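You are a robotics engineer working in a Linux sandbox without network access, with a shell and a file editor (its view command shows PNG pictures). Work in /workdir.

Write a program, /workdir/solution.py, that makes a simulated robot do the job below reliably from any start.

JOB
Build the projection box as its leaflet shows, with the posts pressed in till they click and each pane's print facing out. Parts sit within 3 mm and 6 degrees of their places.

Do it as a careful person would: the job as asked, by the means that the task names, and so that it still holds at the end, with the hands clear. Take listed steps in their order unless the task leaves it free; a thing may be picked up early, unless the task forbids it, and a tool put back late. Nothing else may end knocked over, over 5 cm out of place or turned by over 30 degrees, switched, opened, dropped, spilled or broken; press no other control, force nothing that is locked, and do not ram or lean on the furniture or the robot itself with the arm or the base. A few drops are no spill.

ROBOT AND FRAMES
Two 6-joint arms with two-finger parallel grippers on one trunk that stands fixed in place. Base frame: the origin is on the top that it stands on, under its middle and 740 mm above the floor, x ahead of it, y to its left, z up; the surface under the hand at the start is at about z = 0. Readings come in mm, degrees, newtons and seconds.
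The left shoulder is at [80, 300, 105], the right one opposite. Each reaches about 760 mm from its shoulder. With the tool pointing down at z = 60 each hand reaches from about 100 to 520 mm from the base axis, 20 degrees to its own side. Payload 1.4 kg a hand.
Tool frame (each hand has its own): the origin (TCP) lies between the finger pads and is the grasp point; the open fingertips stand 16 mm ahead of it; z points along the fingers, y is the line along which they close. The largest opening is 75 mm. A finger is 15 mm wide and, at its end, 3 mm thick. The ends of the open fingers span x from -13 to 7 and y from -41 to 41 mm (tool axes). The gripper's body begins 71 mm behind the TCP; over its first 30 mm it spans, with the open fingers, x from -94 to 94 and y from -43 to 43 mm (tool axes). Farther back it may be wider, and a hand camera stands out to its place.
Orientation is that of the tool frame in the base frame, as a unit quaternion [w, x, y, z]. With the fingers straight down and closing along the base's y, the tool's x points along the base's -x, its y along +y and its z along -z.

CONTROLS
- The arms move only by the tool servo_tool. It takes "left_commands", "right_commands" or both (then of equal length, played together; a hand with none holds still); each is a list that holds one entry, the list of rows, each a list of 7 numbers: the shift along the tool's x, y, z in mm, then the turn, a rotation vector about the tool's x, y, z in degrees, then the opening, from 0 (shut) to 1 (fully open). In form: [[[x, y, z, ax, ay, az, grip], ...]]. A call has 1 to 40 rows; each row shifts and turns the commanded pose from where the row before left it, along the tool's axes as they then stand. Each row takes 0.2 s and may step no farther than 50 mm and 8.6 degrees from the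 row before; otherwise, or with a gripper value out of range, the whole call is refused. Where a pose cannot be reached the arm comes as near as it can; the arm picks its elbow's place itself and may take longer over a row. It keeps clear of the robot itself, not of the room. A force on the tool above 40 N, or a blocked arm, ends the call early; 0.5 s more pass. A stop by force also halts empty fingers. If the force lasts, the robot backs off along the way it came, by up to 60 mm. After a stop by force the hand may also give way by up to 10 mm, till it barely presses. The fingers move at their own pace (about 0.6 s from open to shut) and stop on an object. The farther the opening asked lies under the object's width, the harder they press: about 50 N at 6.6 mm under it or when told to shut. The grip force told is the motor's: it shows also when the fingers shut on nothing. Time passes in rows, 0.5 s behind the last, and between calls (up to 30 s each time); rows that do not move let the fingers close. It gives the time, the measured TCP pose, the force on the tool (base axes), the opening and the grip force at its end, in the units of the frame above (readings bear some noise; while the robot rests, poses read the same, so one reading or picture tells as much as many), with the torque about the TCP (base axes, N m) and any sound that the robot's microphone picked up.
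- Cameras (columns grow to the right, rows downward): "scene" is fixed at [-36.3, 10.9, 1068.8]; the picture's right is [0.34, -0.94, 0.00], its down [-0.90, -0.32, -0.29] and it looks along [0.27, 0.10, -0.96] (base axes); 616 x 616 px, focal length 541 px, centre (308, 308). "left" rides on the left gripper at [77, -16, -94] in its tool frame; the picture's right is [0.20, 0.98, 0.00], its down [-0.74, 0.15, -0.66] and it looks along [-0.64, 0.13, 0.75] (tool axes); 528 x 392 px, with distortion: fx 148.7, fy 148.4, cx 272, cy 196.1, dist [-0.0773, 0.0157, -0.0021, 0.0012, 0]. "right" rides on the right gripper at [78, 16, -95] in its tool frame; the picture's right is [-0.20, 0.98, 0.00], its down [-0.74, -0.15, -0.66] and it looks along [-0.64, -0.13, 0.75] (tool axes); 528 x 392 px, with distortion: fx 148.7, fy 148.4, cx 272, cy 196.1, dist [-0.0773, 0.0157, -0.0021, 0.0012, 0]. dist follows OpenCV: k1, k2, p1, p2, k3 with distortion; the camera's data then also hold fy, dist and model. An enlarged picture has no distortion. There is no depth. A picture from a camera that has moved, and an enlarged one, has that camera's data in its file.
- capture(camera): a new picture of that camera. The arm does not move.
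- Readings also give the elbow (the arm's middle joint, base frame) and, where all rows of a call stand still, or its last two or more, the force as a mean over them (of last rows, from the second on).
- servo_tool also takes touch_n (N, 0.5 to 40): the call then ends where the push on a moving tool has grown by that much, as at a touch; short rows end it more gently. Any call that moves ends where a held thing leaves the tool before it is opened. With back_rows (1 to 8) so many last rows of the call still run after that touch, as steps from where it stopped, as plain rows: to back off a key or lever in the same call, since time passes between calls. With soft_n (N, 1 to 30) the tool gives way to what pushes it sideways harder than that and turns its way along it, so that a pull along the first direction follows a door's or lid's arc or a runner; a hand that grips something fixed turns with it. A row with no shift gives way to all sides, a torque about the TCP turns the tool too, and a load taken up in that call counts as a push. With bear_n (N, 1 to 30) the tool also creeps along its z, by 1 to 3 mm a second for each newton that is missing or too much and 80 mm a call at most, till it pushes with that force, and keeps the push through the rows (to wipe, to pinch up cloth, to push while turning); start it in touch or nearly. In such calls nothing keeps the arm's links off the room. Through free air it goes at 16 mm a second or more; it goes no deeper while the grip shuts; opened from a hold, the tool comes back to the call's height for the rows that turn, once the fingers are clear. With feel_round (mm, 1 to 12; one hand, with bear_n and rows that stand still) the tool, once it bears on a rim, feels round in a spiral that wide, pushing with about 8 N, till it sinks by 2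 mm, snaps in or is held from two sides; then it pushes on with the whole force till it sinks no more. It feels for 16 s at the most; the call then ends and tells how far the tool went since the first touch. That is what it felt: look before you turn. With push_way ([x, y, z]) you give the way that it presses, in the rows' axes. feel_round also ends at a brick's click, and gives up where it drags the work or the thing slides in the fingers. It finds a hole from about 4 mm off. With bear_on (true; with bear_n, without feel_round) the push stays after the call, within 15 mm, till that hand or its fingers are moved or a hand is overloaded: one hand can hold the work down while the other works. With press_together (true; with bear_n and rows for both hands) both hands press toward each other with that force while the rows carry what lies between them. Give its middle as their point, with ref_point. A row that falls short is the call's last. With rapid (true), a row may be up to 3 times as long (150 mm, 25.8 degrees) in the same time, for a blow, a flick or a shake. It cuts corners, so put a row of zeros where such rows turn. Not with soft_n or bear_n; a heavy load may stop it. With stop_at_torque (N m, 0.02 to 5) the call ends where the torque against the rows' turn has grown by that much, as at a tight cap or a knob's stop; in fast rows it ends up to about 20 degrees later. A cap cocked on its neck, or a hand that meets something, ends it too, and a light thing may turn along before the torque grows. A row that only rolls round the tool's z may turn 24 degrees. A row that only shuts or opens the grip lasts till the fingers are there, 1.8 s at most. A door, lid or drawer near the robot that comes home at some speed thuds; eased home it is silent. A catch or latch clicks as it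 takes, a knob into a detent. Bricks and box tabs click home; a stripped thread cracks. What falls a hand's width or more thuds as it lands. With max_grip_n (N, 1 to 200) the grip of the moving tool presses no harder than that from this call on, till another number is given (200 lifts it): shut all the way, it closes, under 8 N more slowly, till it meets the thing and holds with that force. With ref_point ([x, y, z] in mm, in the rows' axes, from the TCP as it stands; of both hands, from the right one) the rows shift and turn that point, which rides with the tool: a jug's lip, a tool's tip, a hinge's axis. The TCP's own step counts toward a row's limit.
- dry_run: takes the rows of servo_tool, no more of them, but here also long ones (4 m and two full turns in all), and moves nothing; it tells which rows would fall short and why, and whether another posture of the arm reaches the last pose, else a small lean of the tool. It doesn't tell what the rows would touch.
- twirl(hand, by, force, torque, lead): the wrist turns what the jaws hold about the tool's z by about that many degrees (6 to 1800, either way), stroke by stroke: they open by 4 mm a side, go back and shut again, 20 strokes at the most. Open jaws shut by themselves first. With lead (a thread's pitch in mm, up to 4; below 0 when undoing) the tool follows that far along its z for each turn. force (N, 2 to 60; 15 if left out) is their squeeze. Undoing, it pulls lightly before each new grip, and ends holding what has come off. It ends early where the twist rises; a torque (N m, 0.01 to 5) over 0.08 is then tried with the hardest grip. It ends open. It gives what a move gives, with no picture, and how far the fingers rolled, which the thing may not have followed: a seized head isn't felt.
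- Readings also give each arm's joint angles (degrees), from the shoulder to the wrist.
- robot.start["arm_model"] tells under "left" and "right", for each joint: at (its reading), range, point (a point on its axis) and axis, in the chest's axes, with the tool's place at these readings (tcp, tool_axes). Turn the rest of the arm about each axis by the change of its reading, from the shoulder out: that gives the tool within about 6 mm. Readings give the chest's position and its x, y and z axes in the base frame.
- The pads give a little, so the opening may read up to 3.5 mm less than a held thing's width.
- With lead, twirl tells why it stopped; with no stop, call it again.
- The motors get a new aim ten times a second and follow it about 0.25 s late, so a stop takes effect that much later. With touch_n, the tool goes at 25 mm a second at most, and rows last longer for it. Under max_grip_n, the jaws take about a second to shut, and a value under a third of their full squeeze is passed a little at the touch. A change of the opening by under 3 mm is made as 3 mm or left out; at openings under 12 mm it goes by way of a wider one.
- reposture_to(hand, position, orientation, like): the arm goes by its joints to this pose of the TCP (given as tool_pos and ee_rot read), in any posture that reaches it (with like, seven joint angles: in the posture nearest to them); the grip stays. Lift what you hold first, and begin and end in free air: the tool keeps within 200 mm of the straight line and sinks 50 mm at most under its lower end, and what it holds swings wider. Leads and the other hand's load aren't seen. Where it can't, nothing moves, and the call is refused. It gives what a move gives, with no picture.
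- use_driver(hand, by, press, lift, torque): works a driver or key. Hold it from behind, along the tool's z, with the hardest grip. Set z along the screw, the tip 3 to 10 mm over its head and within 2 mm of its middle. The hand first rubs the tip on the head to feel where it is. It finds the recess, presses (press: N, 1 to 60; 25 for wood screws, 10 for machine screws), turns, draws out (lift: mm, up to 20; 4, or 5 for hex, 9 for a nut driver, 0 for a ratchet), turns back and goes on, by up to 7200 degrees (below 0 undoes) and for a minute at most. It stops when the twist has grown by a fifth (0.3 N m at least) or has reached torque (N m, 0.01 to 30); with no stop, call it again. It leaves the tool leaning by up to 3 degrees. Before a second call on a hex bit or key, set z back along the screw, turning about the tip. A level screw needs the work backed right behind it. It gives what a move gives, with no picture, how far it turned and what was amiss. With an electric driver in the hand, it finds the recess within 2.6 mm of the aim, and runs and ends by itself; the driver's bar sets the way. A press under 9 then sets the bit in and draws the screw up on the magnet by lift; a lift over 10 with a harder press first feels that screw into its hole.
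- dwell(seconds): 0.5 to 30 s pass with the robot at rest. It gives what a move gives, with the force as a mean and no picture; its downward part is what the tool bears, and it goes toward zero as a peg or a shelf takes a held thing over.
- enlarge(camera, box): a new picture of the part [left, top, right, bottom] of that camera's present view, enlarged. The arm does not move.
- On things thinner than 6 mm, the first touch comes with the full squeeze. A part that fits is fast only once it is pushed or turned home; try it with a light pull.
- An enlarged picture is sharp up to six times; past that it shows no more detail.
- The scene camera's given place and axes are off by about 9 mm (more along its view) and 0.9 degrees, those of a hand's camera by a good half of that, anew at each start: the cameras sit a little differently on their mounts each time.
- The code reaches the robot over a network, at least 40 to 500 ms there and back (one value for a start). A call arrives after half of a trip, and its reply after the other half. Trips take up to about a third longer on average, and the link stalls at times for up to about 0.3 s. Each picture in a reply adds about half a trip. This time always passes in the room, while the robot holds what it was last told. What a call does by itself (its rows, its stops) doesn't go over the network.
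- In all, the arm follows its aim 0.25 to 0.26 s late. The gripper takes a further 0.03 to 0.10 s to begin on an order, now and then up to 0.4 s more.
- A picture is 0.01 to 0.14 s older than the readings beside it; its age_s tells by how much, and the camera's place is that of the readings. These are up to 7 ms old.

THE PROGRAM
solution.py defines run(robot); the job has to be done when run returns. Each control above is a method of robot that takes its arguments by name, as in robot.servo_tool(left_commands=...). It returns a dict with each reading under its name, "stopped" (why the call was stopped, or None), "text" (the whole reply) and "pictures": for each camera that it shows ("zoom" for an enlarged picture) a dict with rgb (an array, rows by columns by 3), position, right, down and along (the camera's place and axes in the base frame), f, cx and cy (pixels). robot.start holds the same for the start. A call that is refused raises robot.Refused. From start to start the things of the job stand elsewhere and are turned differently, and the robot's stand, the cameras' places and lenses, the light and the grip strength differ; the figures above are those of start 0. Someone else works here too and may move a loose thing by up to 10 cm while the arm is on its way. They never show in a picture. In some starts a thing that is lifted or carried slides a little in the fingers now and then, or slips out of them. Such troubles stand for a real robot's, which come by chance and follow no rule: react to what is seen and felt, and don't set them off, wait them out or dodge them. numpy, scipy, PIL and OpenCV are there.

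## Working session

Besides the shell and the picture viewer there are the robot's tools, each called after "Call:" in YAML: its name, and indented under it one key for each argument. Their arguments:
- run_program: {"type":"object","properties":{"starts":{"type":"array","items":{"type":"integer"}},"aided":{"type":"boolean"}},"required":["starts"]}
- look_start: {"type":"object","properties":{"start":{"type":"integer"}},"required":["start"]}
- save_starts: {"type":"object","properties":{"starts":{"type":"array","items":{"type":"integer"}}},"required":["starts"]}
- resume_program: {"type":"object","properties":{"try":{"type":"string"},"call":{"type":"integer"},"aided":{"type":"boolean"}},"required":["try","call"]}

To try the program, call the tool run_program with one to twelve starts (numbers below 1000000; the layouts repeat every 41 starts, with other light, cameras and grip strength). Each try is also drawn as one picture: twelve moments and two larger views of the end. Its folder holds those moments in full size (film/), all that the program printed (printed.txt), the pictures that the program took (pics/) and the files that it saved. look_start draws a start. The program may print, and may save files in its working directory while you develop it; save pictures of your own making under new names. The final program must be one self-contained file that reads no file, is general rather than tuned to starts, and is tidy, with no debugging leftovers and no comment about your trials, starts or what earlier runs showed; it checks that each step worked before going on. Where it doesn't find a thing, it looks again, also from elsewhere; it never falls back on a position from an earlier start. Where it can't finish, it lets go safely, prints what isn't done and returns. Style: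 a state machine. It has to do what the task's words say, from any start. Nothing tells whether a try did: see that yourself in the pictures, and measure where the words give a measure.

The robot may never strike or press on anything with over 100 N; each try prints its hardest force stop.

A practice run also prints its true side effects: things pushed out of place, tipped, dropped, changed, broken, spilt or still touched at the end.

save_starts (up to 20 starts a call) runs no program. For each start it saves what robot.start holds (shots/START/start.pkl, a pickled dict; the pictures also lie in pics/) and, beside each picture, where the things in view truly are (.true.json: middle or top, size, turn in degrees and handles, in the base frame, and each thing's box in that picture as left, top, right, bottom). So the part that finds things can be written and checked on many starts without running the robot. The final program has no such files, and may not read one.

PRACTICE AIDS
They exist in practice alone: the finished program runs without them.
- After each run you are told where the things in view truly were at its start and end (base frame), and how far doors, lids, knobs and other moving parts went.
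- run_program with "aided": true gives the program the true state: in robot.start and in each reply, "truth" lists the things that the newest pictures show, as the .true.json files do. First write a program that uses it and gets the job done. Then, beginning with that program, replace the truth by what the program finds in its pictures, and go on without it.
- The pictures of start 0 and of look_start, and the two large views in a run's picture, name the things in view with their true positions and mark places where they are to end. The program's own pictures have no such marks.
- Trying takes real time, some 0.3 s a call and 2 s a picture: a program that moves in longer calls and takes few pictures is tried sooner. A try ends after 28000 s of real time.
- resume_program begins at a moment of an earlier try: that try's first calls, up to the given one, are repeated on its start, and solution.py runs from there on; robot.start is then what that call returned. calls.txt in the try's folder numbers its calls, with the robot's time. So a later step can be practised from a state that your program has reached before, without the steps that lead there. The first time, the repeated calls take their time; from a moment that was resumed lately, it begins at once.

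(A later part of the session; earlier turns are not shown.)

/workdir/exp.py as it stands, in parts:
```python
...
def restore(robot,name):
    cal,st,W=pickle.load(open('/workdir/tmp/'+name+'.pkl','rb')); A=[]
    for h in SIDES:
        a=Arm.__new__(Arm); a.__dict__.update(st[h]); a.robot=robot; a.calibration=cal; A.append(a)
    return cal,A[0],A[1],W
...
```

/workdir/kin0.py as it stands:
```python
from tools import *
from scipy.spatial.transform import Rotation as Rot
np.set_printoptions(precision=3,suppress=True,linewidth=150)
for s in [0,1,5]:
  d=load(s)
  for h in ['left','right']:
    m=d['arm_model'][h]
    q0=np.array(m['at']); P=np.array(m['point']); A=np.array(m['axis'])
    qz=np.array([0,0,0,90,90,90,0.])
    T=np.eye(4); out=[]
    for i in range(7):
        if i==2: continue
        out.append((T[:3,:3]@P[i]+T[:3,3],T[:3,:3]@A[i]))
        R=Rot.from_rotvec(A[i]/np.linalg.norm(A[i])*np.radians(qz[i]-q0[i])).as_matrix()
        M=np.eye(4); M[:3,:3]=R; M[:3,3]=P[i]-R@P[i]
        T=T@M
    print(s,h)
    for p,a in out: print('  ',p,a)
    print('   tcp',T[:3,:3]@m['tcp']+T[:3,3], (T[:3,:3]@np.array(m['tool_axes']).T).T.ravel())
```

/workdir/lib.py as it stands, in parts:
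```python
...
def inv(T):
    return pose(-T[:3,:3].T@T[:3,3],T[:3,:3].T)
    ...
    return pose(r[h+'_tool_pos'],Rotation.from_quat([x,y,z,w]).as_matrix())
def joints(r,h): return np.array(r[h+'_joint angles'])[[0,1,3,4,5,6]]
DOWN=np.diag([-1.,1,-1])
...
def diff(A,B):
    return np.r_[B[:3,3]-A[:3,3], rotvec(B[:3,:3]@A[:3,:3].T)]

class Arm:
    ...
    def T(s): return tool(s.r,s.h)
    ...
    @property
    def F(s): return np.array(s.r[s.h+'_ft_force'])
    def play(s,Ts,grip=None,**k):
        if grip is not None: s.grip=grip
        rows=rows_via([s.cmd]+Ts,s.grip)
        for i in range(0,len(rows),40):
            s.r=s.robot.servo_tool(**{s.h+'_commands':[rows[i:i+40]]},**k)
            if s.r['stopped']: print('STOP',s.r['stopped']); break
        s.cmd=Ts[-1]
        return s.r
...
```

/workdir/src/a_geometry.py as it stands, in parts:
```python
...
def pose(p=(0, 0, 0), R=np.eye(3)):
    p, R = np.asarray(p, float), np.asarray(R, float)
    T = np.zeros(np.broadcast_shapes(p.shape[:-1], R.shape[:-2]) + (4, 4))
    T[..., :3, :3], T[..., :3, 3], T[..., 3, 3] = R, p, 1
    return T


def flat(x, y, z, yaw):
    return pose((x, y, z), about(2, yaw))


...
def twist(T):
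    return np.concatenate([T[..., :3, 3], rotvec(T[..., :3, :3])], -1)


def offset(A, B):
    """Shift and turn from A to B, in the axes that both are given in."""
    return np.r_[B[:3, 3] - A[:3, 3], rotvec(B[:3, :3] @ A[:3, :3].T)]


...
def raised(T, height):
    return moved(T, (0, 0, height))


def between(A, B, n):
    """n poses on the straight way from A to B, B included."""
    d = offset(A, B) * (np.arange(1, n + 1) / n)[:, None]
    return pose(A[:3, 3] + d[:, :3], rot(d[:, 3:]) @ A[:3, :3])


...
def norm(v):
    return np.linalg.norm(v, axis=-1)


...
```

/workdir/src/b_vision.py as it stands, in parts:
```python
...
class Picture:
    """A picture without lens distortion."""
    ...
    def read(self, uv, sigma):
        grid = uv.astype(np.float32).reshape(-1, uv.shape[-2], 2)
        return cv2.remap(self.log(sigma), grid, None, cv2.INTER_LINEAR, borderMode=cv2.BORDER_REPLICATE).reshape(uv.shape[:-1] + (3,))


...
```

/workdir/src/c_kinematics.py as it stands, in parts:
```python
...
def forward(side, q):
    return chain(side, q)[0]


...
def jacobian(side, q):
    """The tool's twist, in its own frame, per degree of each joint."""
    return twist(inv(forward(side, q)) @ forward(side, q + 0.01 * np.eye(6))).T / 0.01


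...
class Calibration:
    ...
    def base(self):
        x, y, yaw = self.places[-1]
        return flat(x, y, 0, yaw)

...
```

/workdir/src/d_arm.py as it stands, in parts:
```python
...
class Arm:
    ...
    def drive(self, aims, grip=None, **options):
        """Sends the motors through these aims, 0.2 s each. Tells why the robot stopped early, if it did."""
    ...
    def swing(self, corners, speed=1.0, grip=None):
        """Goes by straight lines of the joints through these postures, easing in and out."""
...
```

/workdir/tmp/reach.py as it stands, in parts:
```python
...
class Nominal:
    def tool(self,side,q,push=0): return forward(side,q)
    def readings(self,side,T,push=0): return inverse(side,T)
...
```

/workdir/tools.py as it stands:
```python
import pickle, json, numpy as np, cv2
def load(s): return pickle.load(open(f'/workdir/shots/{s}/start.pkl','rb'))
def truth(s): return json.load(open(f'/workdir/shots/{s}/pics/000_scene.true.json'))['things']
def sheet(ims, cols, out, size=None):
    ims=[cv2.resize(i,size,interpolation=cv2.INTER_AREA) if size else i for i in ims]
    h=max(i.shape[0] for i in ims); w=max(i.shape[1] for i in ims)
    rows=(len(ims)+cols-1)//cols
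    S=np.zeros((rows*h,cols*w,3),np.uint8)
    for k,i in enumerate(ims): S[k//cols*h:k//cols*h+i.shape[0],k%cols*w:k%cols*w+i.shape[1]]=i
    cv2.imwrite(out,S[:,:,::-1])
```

View /workdir/tmp/a.png

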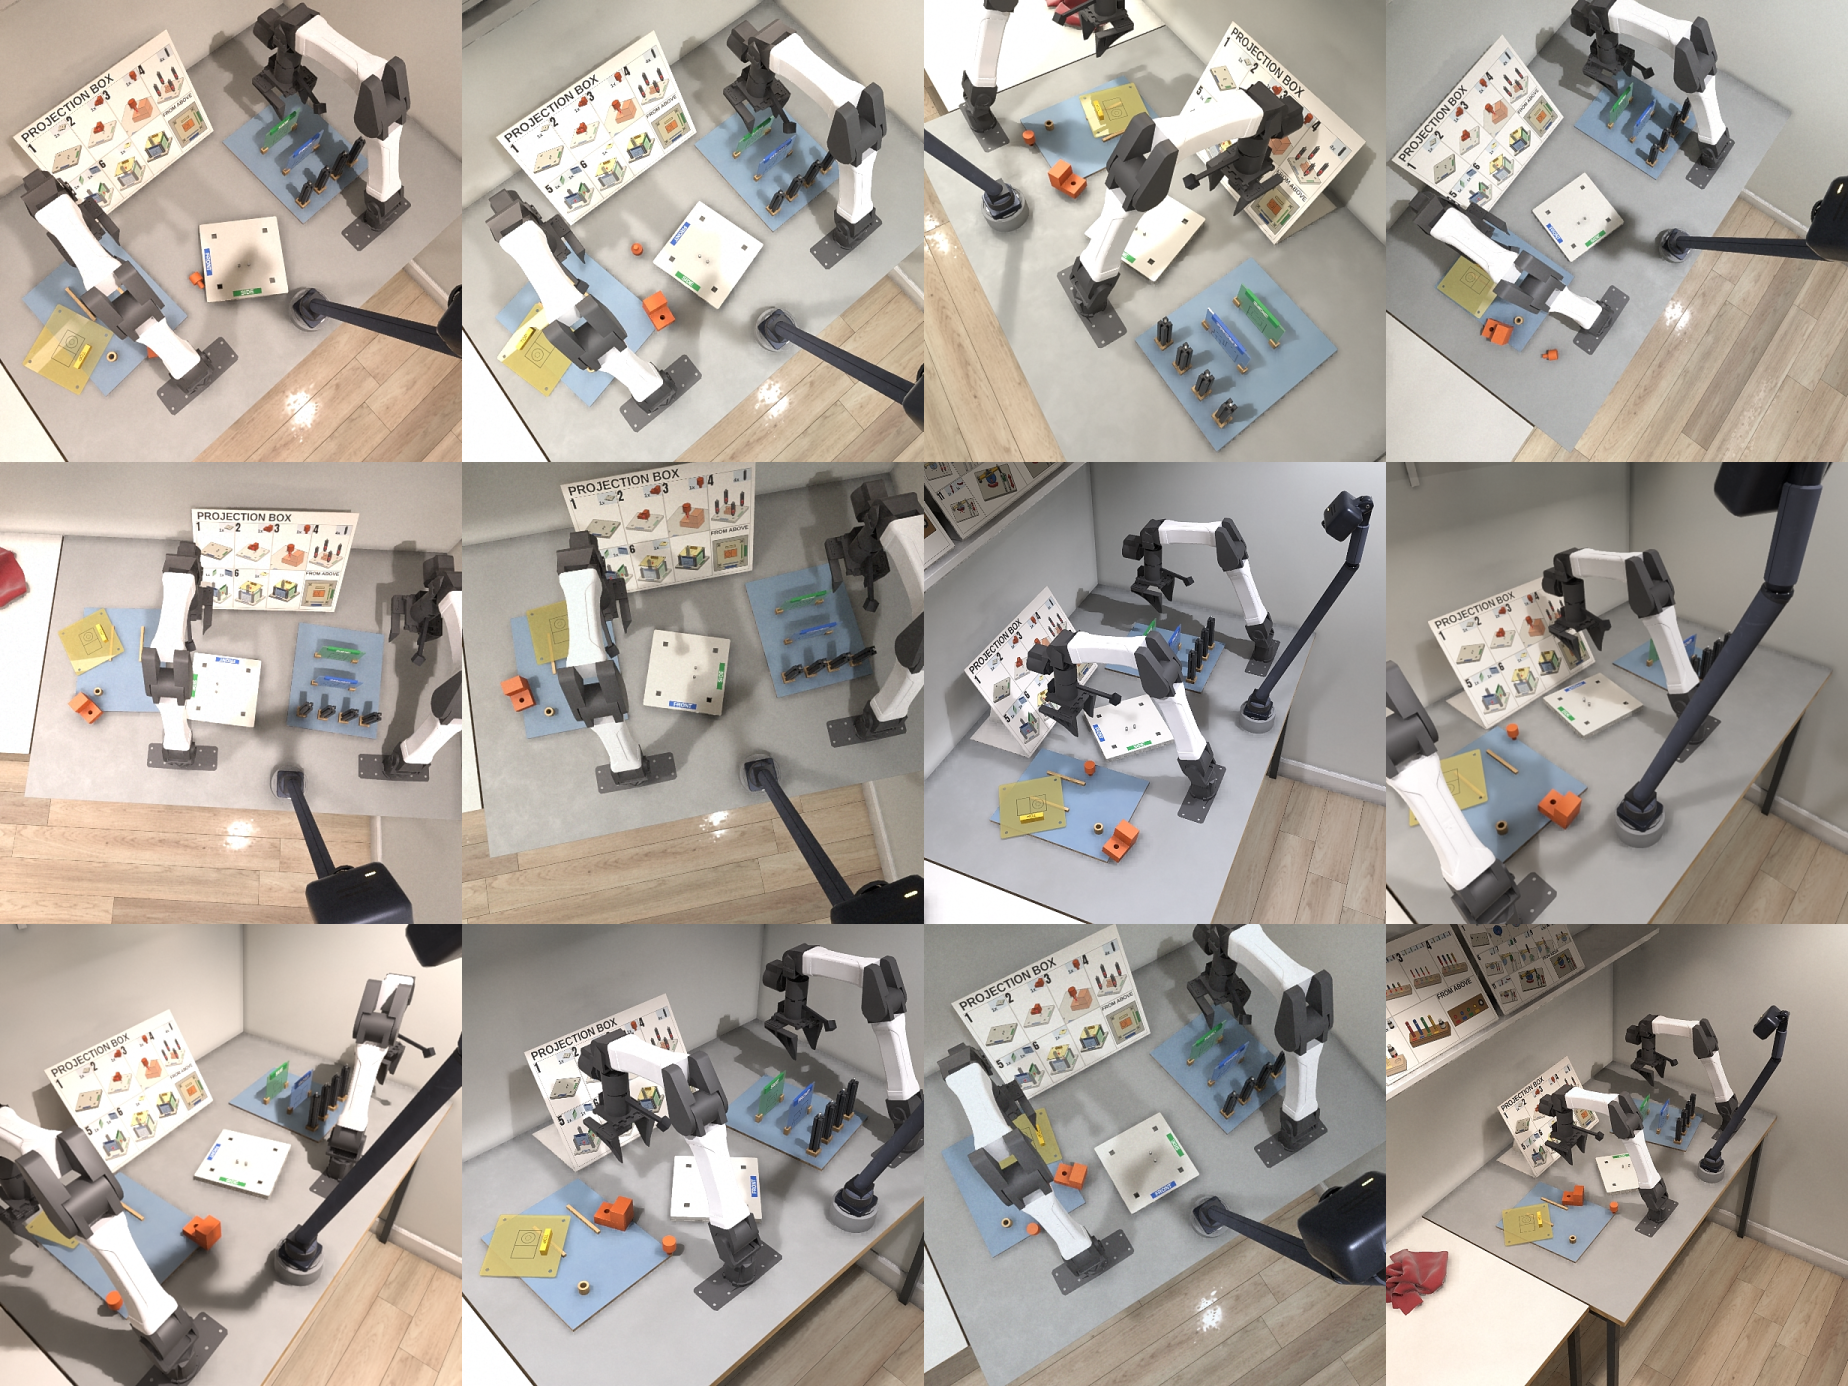

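```bash
cd /workdir; cat > solution.py <<'EOF'
import sys
sys.path.insert(0,'/workdir')
from pm import *
def extra(r): return [l for l in r['text'].split('\n') if not l.startswith(('left_','right_','chest','t:','right joints','left joints'))]
def run(robot):
    cal,L,R,W=restore(robot,'s2'); rng=np.random.default_rng(0)
    def err(q): return offset(forward(-1,q),forward(-1,R.q))[:3].round(1)
    q0=np.array([40,5,85,55,80,-20.]); R.swing(q0)
    r=R.reply; t0=r['t']; q=R.q.copy()
    R.read(robot.reposture_to(hand='right',position=r['right_tool_pos'],orientation=r['right_ee_rot'])); print('repost',R.reply['t']-t0,R.q-q,R.force,extra(R.reply)); R.aim=q
    R.drive([R.aim]*5); print(R.q-q,R.force)
    for name,hold,amps in (('a',2,np.linspace(2.0,.6,10)),('b',1,np.linspace(4.0,1.0,20)),('c',2,np.linspace(1.7,.7,18))):
        E=[]
        for k in range(6):
            q=q0+rng.normal(size=6)*.7
            R.drive([q+FRICTION_LAG*a*(-1)**i for i,a in enumerate(amps) for _ in range(hold)]+[q]); E.append(np.r_[R.q-q,err(q)])
        print(name,np.mean(E,0),np.std(E,0))
    # small steps with feedback
    for k in range(4):
        q=q0+rng.normal(size=6)*1.5; R.swing(q); s='step %s'%err(q)
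        for i in range(5):
            e=q-R.q; lag=R.aim-R.q; go=abs(e)>.08
            a=np.where(go,np.where(np.sign(e)==np.sign(lag),R.aim+e*.8,R.q+np.sign(e)*FRICTION_LAG*.7+e*.8),R.q+np.clip(lag,-.3,.3))
            R.drive([a,a]); s+=' %s'%err(q)
        print(s)
    # slow ramp of single joints
    for j in (1,2,3,4):
        R.swing(q0); d=np.eye(6)[j]; R.drive([q0-3*d]*3); R.drive([R.q.copy()]*2); a=R.aim.copy(); q=R.q.copy(); s=[]
        for i in range(16):
            a=a+.15*d; R.drive([a]); s.append((R.q-q)[j])
        print('ramp',j,np.array(s))
EOF
```

```text
(no output)
```

Call:
resume_program:
  try: "011_start2"
  call: 30

```text
start 2: the program ran to its end; ended at 360 s after 133 calls; force stops 0; side effects: none; picture: runs/027_start2/film.png
truly, at the start (base frame, mm): projection base middle [281.0, 103.0, 15.0], turned 101.0 degrees; orange step block middle [197.0, 561.0, 35.0], turned 108.0 degrees; orange round boss middle [203.0, 419.0, 28.0], turned -135.0 degrees; blue pane middle [298.0, -206.0, 57.0], turned -101.0 degrees; green pane middle [381.0, -223.0, 57.0], turned -101.0 degrees; yellow pane middle [425.0, 476.0, 25.0], turned 126.0 degrees; grooved post middle [227.0, -110.0, 70.0], turned -101.0 degrees; grooved post middle [215.0, -169.0, 70.0], turned -101.0 degrees; grooved post middle [203.0, -228.0, 70.0], turned -101.0 degrees; grooved post middle [191.0, -287.0, 70.0], turned -101.0 degrees; parts board middle [322.0, -221.0, 14.0], turned -101.0 degrees; parts board middle [356.0, 425.0, 13.0], turned -90.0 degrees; projection box leaflet middle [626.0, 110.0, 133.0], turned -90.0 degrees
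truly, at the end (base frame, mm): projection base middle [281.0, 103.0, 15.0], turned 101.0 degrees; orange step block middle [197.0, 561.0, 35.0], turned 108.0 degrees; orange round boss middle [203.0, 419.0, 28.0], turned -135.0 degrees; blue pane middle [298.0, -206.0, 57.0], turned -101.0 degrees; yellow pane middle [425.0, 476.0, 25.0], turned 126.0 degrees; grooved post middle [227.0, -110.0, 70.0], turned -101.0 degrees; grooved post middle [215.0, -169.0, 70.0], turned -101.0 degrees; grooved post middle [203.0, -228.0, 70.0], turned -101.0 degrees; grooved post middle [191.0, -287.0, 70.0], turned -101.0 degrees; parts board middle [322.0, -221.0, 14.0], turned -101.0 degrees; parts board middle [356.0, 425.0, 13.0], turned -90.0 degrees; projection box leaflet middle [626.0, 110.0, 133.0], turned -90.0 degrees
repost 0.8999999999999915 [ 0.   -0.05  0.14 -0.15  0.1  -0.09] [-0.3 -0.1 -0.1] []
[-0.01 -0.06  0.14 -0.15  0.11 -0.04] [-0.21 -0.19 -0.25]
a [-0.01  0.33  0.04 -0.06  0.07 -0.02  0.72  0.25 -2.32] [0.18 0.19 0.55 0.29 0.11 0.21 1.22 1.09 2.13]
b [-0.02 -0.01  0.36 -0.02  0.11  0.05 -0.47 -0.93 -2.12] [0.07 0.21 0.26 0.16 0.04 0.07 0.89 0.37 1.06]
c [ 0.1  -0.13  0.54 -0.1   0.17  0.3  -1.4  -0.63 -2.38] [0.16 0.13 0.36 0.2  0.05 0.1  0.84 0.85 2.09]
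step [-0.2 -2.3 -1.5] [-1.3 -0.  -0.8] [-0.8 -0.1 -0.7] [-0.1 -0.6 -0.7] [ 0.1 -0.8 -0.6] [-1.   0.1 -0.7]
step [-1.4  0.6 -2.4] [-1.1  0.1 -1.2] [-0.7  0.1 -0.9] [ 0.2 -0.4 -0.7] [-0.   0.  -0.5] [ 0.1 -0.1 -0.5]
step [-1.1 -0.5 -0.8] [-1.2  0.3 -0.9] [0.8 1.2 0.8] [ 0.2  0.2 -1. ] [ 0.1  0.1 -0.8] [-1.1  0.5 -0.8]
step [-2.   0.2 -2.4] [-1.7 -0.2 -1.5] [-0.3  0.5 -0.5] [0.4 0.8 0.7] [0.1 1.  0.5] [ 0.   0.5 -0.7]
ramp 1 [-0.01 -0.01  0.05  0.07  0.09  0.09  0.12  0.24  0.28  0.27  0.67  0.76  1.04  1.05  1.01  1.28]
ramp 2 [0.06 0.19 0.52 0.53 0.82 0.82 1.02 1.12 1.22 1.23 1.14 1.2  1.21 1.56 1.57 1.59]
ramp 3 [-0.04  0.01  0.02  0.07  0.05  0.09  0.05  0.44  0.61  0.63  0.71  1.22  1.26  1.24  1.7   1.73]
ramp 4 [0.01 0.01 0.01 0.01 0.04 0.51 0.42 0.4  0.91 0.89 0.89 1.42 1.64 1.63 1.6  1.63]
```

```bash
cd /workdir; cat > solution.py <<'EOF'
import sys
sys.path.insert(0,'/workdir')
from pm import *
def run(robot):
    cal,L,R,W=restore(robot,'s2post'); G=pickle.load(open('/workdir/tmp/G.pkl','rb'))@pose((0,0,-50)); B=cal.base()
    hole=B@flat(-65,30,18,180)
    R.swing(R.readings(raised(hole,35)@inv(G))); print(R.width,R.q)
    def peck(hs,corr):
        path=R.readings(np.array([raised(hole,h)@inv(G) for h in hs])); d=path[-1]-path[0]; sg=np.where(abs(d)>.3,np.sign(d),[1,1,1,1,-1,1]); weak=abs(d)<1.5
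        path=path-sg*weak*2*np.clip(1-np.arange(len(path))/3,0,1)[:,None]
        up=path[0]+corr-sg*FRICTION_LAG
        R.drive(np.r_[[(R.aim+up)/2,up,up],path+corr+sg*FRICTION_LAG]); return twist(inv(hole)@R.tool@G)
    for name,hs in (('hover',np.r_[np.linspace(36,17,6),17]),('fast4',np.r_[np.linspace(32,9,7),9]),('fast8',np.r_[np.linspace(32,5,8),5]),('slow',np.r_[32,28,24,20,17.5,15.5,14,12.5,11,9.5,8,6.5,6.5]),('pause',np.r_[32,27,22,18,15.5,15.5,15.5,12,9,6,6])):
        s=name; corr=np.zeros(6)
        for k in range(5):
            e=peck(hs,corr); s+=' | %.1f %.1f %.1f F%.0f'%(*e[:3],R.force[2])
        print(s,R.width)
EOF
```

```text
(no output)
```

Call:
resume_program:
  try: "014_start2"
  call: 52

```text
start 2: the program ran to its end; ended at 223 s after 26 calls; force stops 0; side effects: views post0 is still touched; picture: runs/028_start2/film.png
truly, at the start (base frame, mm): projection base middle [281.0, 103.0, 15.0], turned 101.0 degrees; orange step block middle [197.0, 561.0, 35.0], turned 108.0 degrees; orange round boss middle [203.0, 419.0, 28.0], turned -135.0 degrees; blue pane middle [298.0, -206.0, 57.0], turned -101.0 degrees; green pane middle [381.0, -223.0, 57.0], turned -101.0 degrees; yellow pane middle [425.0, 476.0, 25.0], turned 126.0 degrees; grooved post middle [227.0, -110.0, 70.0], turned -101.0 degrees; grooved post middle [215.0, -169.0, 70.0], turned -101.0 degrees; grooved post middle [203.0, -228.0, 70.0], turned -101.0 degrees; grooved post middle [191.0, -287.0, 70.0], turned -101.0 degrees; parts board middle [322.0, -221.0, 14.0], turned -101.0 degrees; parts board middle [356.0, 425.0, 13.0], turned -90.0 degrees; projection box leaflet middle [626.0, 110.0, 133.0], turned -90.0 degrees
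truly, at the end (base frame, mm): projection base middle [281.0, 103.0, 15.0], turned 101.0 degrees; orange step block middle [197.0, 561.0, 35.0], turned 108.0 degrees; orange round boss middle [203.0, 419.0, 28.0], turned -135.0 degrees; blue pane middle [298.0, -206.0, 57.0], turned -101.0 degrees; green pane middle [381.0, -223.0, 57.0], turned -101.0 degrees; yellow pane middle [425.0, 476.0, 25.0], turned 126.0 degrees; grooved post middle [264.0, 31.0, 80.0], turned -80.0 degrees; grooved post middle [215.0, -169.0, 70.0], turned -101.0 degrees; grooved post middle [203.0, -228.0, 70.0], turned -101.0 degrees; grooved post middle [191.0, -287.0, 70.0], turned -101.0 degrees; parts board middle [322.0, -221.0, 14.0], turned -101.0 degrees; parts board middle [356.0, 425.0, 13.0], turned -90.0 degrees; projection box leaflet middle [626.0, 110.0, 133.0], turned -90.0 degrees
19.3 [ 50.92  19.57  77.84  72.07  71.19 -43.78]
hover | 2.4 1.5 11.9 F1 | 2.0 1.3 12.8 F2 | 1.5 0.8 14.4 F2 | 1.3 0.2 12.4 F1 | 2.2 0.0 13.0 F1 19.3
fast4 | 2.7 0.2 10.9 F4 | 3.1 -1.2 10.8 F4 | 2.6 -2.3 10.8 F4 | 2.3 -1.3 10.5 F4 | 0.7 -2.3 10.7 F4 19.3
fast8 | 1.2 -3.5 10.8 F6 | 2.6 -2.1 10.7 F6 | 2.2 -2.3 10.8 F6 | 3.1 -2.8 10.8 F6 | 2.2 -2.6 10.7 F6 19.3
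slow | 1.9 -3.2 10.5 F4 | 1.6 -4.0 10.3 F4 | 2.1 -3.7 10.7 F4 | 2.7 -3.7 10.3 F6 | 2.6 -4.0 10.1 F5 19.3
pause | 4.3 -3.4 10.1 F5 | 4.0 -3.4 10.1 F5 | 0.5 -3.7 10.5 F5 | 2.9 -4.6 10.1 F6 | 2.0 -1.9 11.9 F6 19.3
```

```bash
cd /workdir; mkdir -p old; cp -r src old/src1; mv g[0-9]*.py geo0.py kin0.py lib.py old/ 2>/dev/null
cat > src/d_arm.py <<'EOF'


# ----------------------------------------------------------------------------- driving an arm

FRICTION_LAG = np.array([0.37, 0.85, 0.92, 0.90, 0.70, 0.60])
STIFFNESS = np.array([80, 80, 80, 10, 10, 10]) * DEG
OPENING = 75.0


class Trouble(Exception):
    """A step did not go as it should."""


def camera_pose(data):
    u, _, v = np.linalg.svd(np.array([data["right"], data["down"], data["along"]], float).T)
    return pose(data["position"], u @ v)


def read_pose(reply, name):
    w, x, y, z = reply[name + "_ee_rot"]
    return pose(reply[name + "_tool_pos"], Rotation.from_quat([x, y, z, w]).as_matrix())


def sinking(side, q, point):
    """How far a point of the tool's frame sinks (mm) per degree of each joint."""
    heights = forward(side, q[..., None, :] + np.r_[np.zeros((1, 6)), 0.01 * np.eye(6)])[..., 2, :]
    heights = (heights[..., :3] * point[..., None, :]).sum(-1) + heights[..., 3]
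    return (heights[..., :1] - heights[..., 1:]) / 0.01


def pressing(side, q, point, force):
    """The aim at which the soft joints, held at q, push straight down at that point with that force."""
    rates = sinking(side, q, point)
    return q + rates * force / 1000 / DEG / STIFFNESS + np.tanh(rates) * FRICTION_LAG


class Arm:
    """One arm, driven joint by joint. q is what its motors read, aim what they were last told."""

    def __init__(self, robot, name, calibration):
        self.robot, self.name, self.side, self.calibration = robot, name, SIDES[name], calibration
        self.lens = robot.start["pictures"][name]
        self.opening, self.push = OPENING, np.zeros(6)
        self.load = self.hold = self.grasp = None
        self.read(robot.start)
        self.aim = self.q.copy()

    def read(self, reply):
        """Takes the readings; the tool's pose refines the joint angles, which are rounded."""
        self.reply = reply
        q = np.array(reply[self.name + "_joint angles"], float)[[0, 1, 3, 4, 5, 6]]
        weight = np.repeat([20.0, 25.0], 3)
        A = np.r_[jacobian(self.side, q) * weight[:, None], np.eye(6) * 30]
        b = np.r_[twist(inv(forward(self.side, q)) @ read_pose(reply, self.name)) * weight, np.zeros(6)]
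        self.q = q + np.linalg.lstsq(A, b, rcond=None)[0]
        self.width = reply[self.name + "_width"]
        self.force = np.array(reply.get(self.name + "_mean force", reply[self.name + "_ft_force"]), float)

    @property
    def tool(self):
        return self.calibration.tool(self.side, self.q, self.push)

    @property
    def mount(self):
        return self.calibration.mount(self.side)

    @property
    def camera(self):
        return self.tool @ self.mount

    def readings(self, T, push=0.0):
        return self.calibration.readings(self.side, T, push)

    def rows(self, aims):
        rows, here = [], forward(self.side, self.aim)
        for goal in forward(self.side, np.array(aims)):
            d = offset(here, goal)
            for there in between(here, goal, int(max(norm(d[:3]) / 48, norm(d[3:]) / 8.3)) + 1):
                rows.append([float(v) for v in twist(inv(here) @ there)] + [float(self.opening / OPENING)])
                here = there
        return rows

    def drive(self, aims, **options):
        """Sends the motors through these aims, 0.2 s each."""
        if not np.isfinite(aims).all():
            raise Trouble("a pose is out of reach")
        aims = np.clip(aims, LIMITS[:, 0] + 0.3, LIMITS[:, 1] - 0.3)
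        rows = self.rows(aims)
        for k in range(0, len(rows), 40):
            self.read(self.robot.servo_tool(**{self.name + "_commands": [rows[k:k + 40]]}, **options))
            reason = self.reply["stopped"] or (self.name + " hand out of reach" in self.reply["text"] and "a pose was not reached")
            if reason:
                self.anchor()
                raise Trouble(reason)
        self.aim = aims[-1]
        self.push = np.where(abs(self.aim - self.q) > 0.2, np.sign(self.aim - self.q), self.push)

    def anchor(self):
        """Makes the present pose the commanded one, which a stop leaves unknown."""
        self.aim = self.q.copy()
        try:
            self.read(self.robot.reposture_to(hand=self.name, position=self.reply[self.name + "_tool_pos"],
                                              orientation=self.reply[self.name + "_ee_rot"]))
        except self.robot.Refused:
            pass

    def follow(self, path, relax=True, **options):
        """Leads each joint along a path by its friction's lag. Relaxed at the end, the arm does not creep."""
        aims, last = [], self.q
        lead = np.clip(self.aim - self.q, -1.6 * FRICTION_LAG, 1.6 * FRICTION_LAG)
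        for q in path:
            way = np.sign(q - last) * (abs(q - last) > 0.15)
            lead = np.where((way != 0) & (way * lead < 0.5 * FRICTION_LAG), way * FRICTION_LAG, lead)
            last = np.where(way != 0, q, last)
            aims.append(q + lead)
        self.drive(aims + aims[-1:] + [path[-1] + 0.1 * lead] * (2 * relax), **options)
        if relax:
            self.push = np.sign(lead)

    def relax(self):
        self.drive([self.q + np.clip(self.aim - self.q, -0.25, 0.25)] * 2)

    def swing(self, corners, speed=1.0):
        """Goes by straight lines of the joints through these postures, slowing down at each."""
        path, last = [], self.q
        for q in np.reshape(corners, (-1, 6)):
            tools = forward(self.side, np.linspace(last, q, 5))[:, :3, 3]
            rows = max(abs(q - last).max() / 6, norm(np.diff(tools, axis=0)).sum() / 35) / speed
            t = np.linspace(0, 1, int(1.25 * rows) + 4)[1:]
            path.extend(last + (q - last) * (0.4 * t + 0.3 * (1 - np.cos(np.pi * t)))[:, None])
            last = q
        self.follow(path)

    def glide(self, T, pace=6.0, relax=True, **options):
        """Moves the true tool straight to T, so many mm a row."""
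        here = self.tool
        d = offset(here, T)
        path = self.readings(between(here, T, int(max(norm(d[:3]) / pace, norm(d[3:]) / (0.4 * pace))) + 1))
        self.follow(path, relax, **options)

    def settle(self, T, tolerance=1.5):
        """Takes out what friction has left of the way to T."""
        for _ in range(3):
            if norm(offset(self.tool, T)[:3]) < tolerance:
                break
            error, lag = self.readings(T, self.push) - self.q, self.aim - self.q
            lead = np.where(np.sign(error) * lag > 0.6 * FRICTION_LAG, np.clip(lag, -2, 2), np.sign(error) * 0.7 * FRICTION_LAG)
            self.drive([self.q + np.where(abs(error) > 0.1, lead + 0.8 * error, np.clip(lag, -0.3, 0.3))] * 2)

    def stroke(self, end, length, correction):
        """Rises, then comes straight down to the tool pose 'end' with every joint under way, so that friction acts alike each time."""
        path = self.readings(between(raised(end, length), end, int(length / 4) + 1))
        travel = (path[-1] - path[0]) * len(path) / (len(path) - 1)
        way = np.where(abs(travel) > 0.3, np.sign(travel), (1, 1, 1, 1, -1, 1))
        path = np.r_[path[:1] - travel / len(path), path]
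        path = path - 2.0 * way * (abs(travel) < 1.5) * np.clip(1 - np.arange(len(path)) / 3, 0, 1)[:, None] + correction
        top = path[0] - way * FRICTION_LAG
        self.drive(np.r_[[(self.aim + top) / 2, top, top], path + way * FRICTION_LAG, path[-1:] + way * FRICTION_LAG])

    def press(self, point, force):
        """Pushes straight down at a point of the tool's frame."""
        aim = pressing(self.side, self.q, point, force)
        self.drive(np.r_[np.linspace(self.aim, aim, 4)[1:], [aim, aim]])

    def fingers(self, opening):
        self.opening = opening
        self.drive([self.q + np.clip(self.aim - self.q, -0.25, 0.25)] * 4)

    def shoot(self, points=None, margin=6):
        """A picture of the whole view, or one enlarged round these points of the camera's frame."""
        return shoot(self.robot, self.name, self.lens, points, margin)


def shoot(robot, camera, lens, points=None, margin=6):
    if points is not None:
        points = points[points[:, 2] > 0.35 * norm(points)]
    if points is None or not len(points):
        return Picture(robot.capture(camera=camera)["pictures"][camera])
    size = np.array(lens["rgb"].shape[1::-1])
    K = np.array([[lens["f"], 0, lens["cx"]], [0, lens.get("fy", lens["f"]), lens["cy"]], [0, 0, 1]], float)
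    uv = cv2.projectPoints(np.ascontiguousarray(points), np.zeros(3), np.zeros(3), K, np.array(lens.get("dist", np.zeros(5)), float))[0][:, 0]
    lo, hi = np.clip(uv.min(0) - margin, 0, size), np.clip(uv.max(0) + margin, 0, size)
    half = size * np.clip(((hi - lo) / size).max(), 1 / 6, 1) / 2
    middle = np.clip((lo + hi) / 2, half, size - half)
    box = [int(round(v)) for v in np.r_[middle - half, middle + half]]
    return Picture(robot.enlarge(camera=camera, box=box)["pictures"]["zoom"])
EOF
grep -c sound runs/02*/calls.txt | head -3; python3 - <<'EOF'
import pickle
d=pickle.load(open('/workdir/shots/2/start.pkl','rb')); print({k:(v if k not in('rgb',) else v.shape) for k,v in d['pictures']['scene'].items()})
EOF
```

```text
runs/020_start2/calls.txt:0
runs/021_start2/calls.txt:0
runs/022_start2/calls.txt:0
{'position': array([ -52.5,  252.3, 1415.8]), 'right': array([-0.363 , -0.9318,  0.    ]), 'down': array([-0.9083,  0.3539, -0.2229]), 'along': array([ 0.2076, -0.0809, -0.9749]), 'f': 774.1, 'cx': 308.0, 'cy': 308.0, 'age_s': 0.035, 'rgb': (616, 616, 3)}
```

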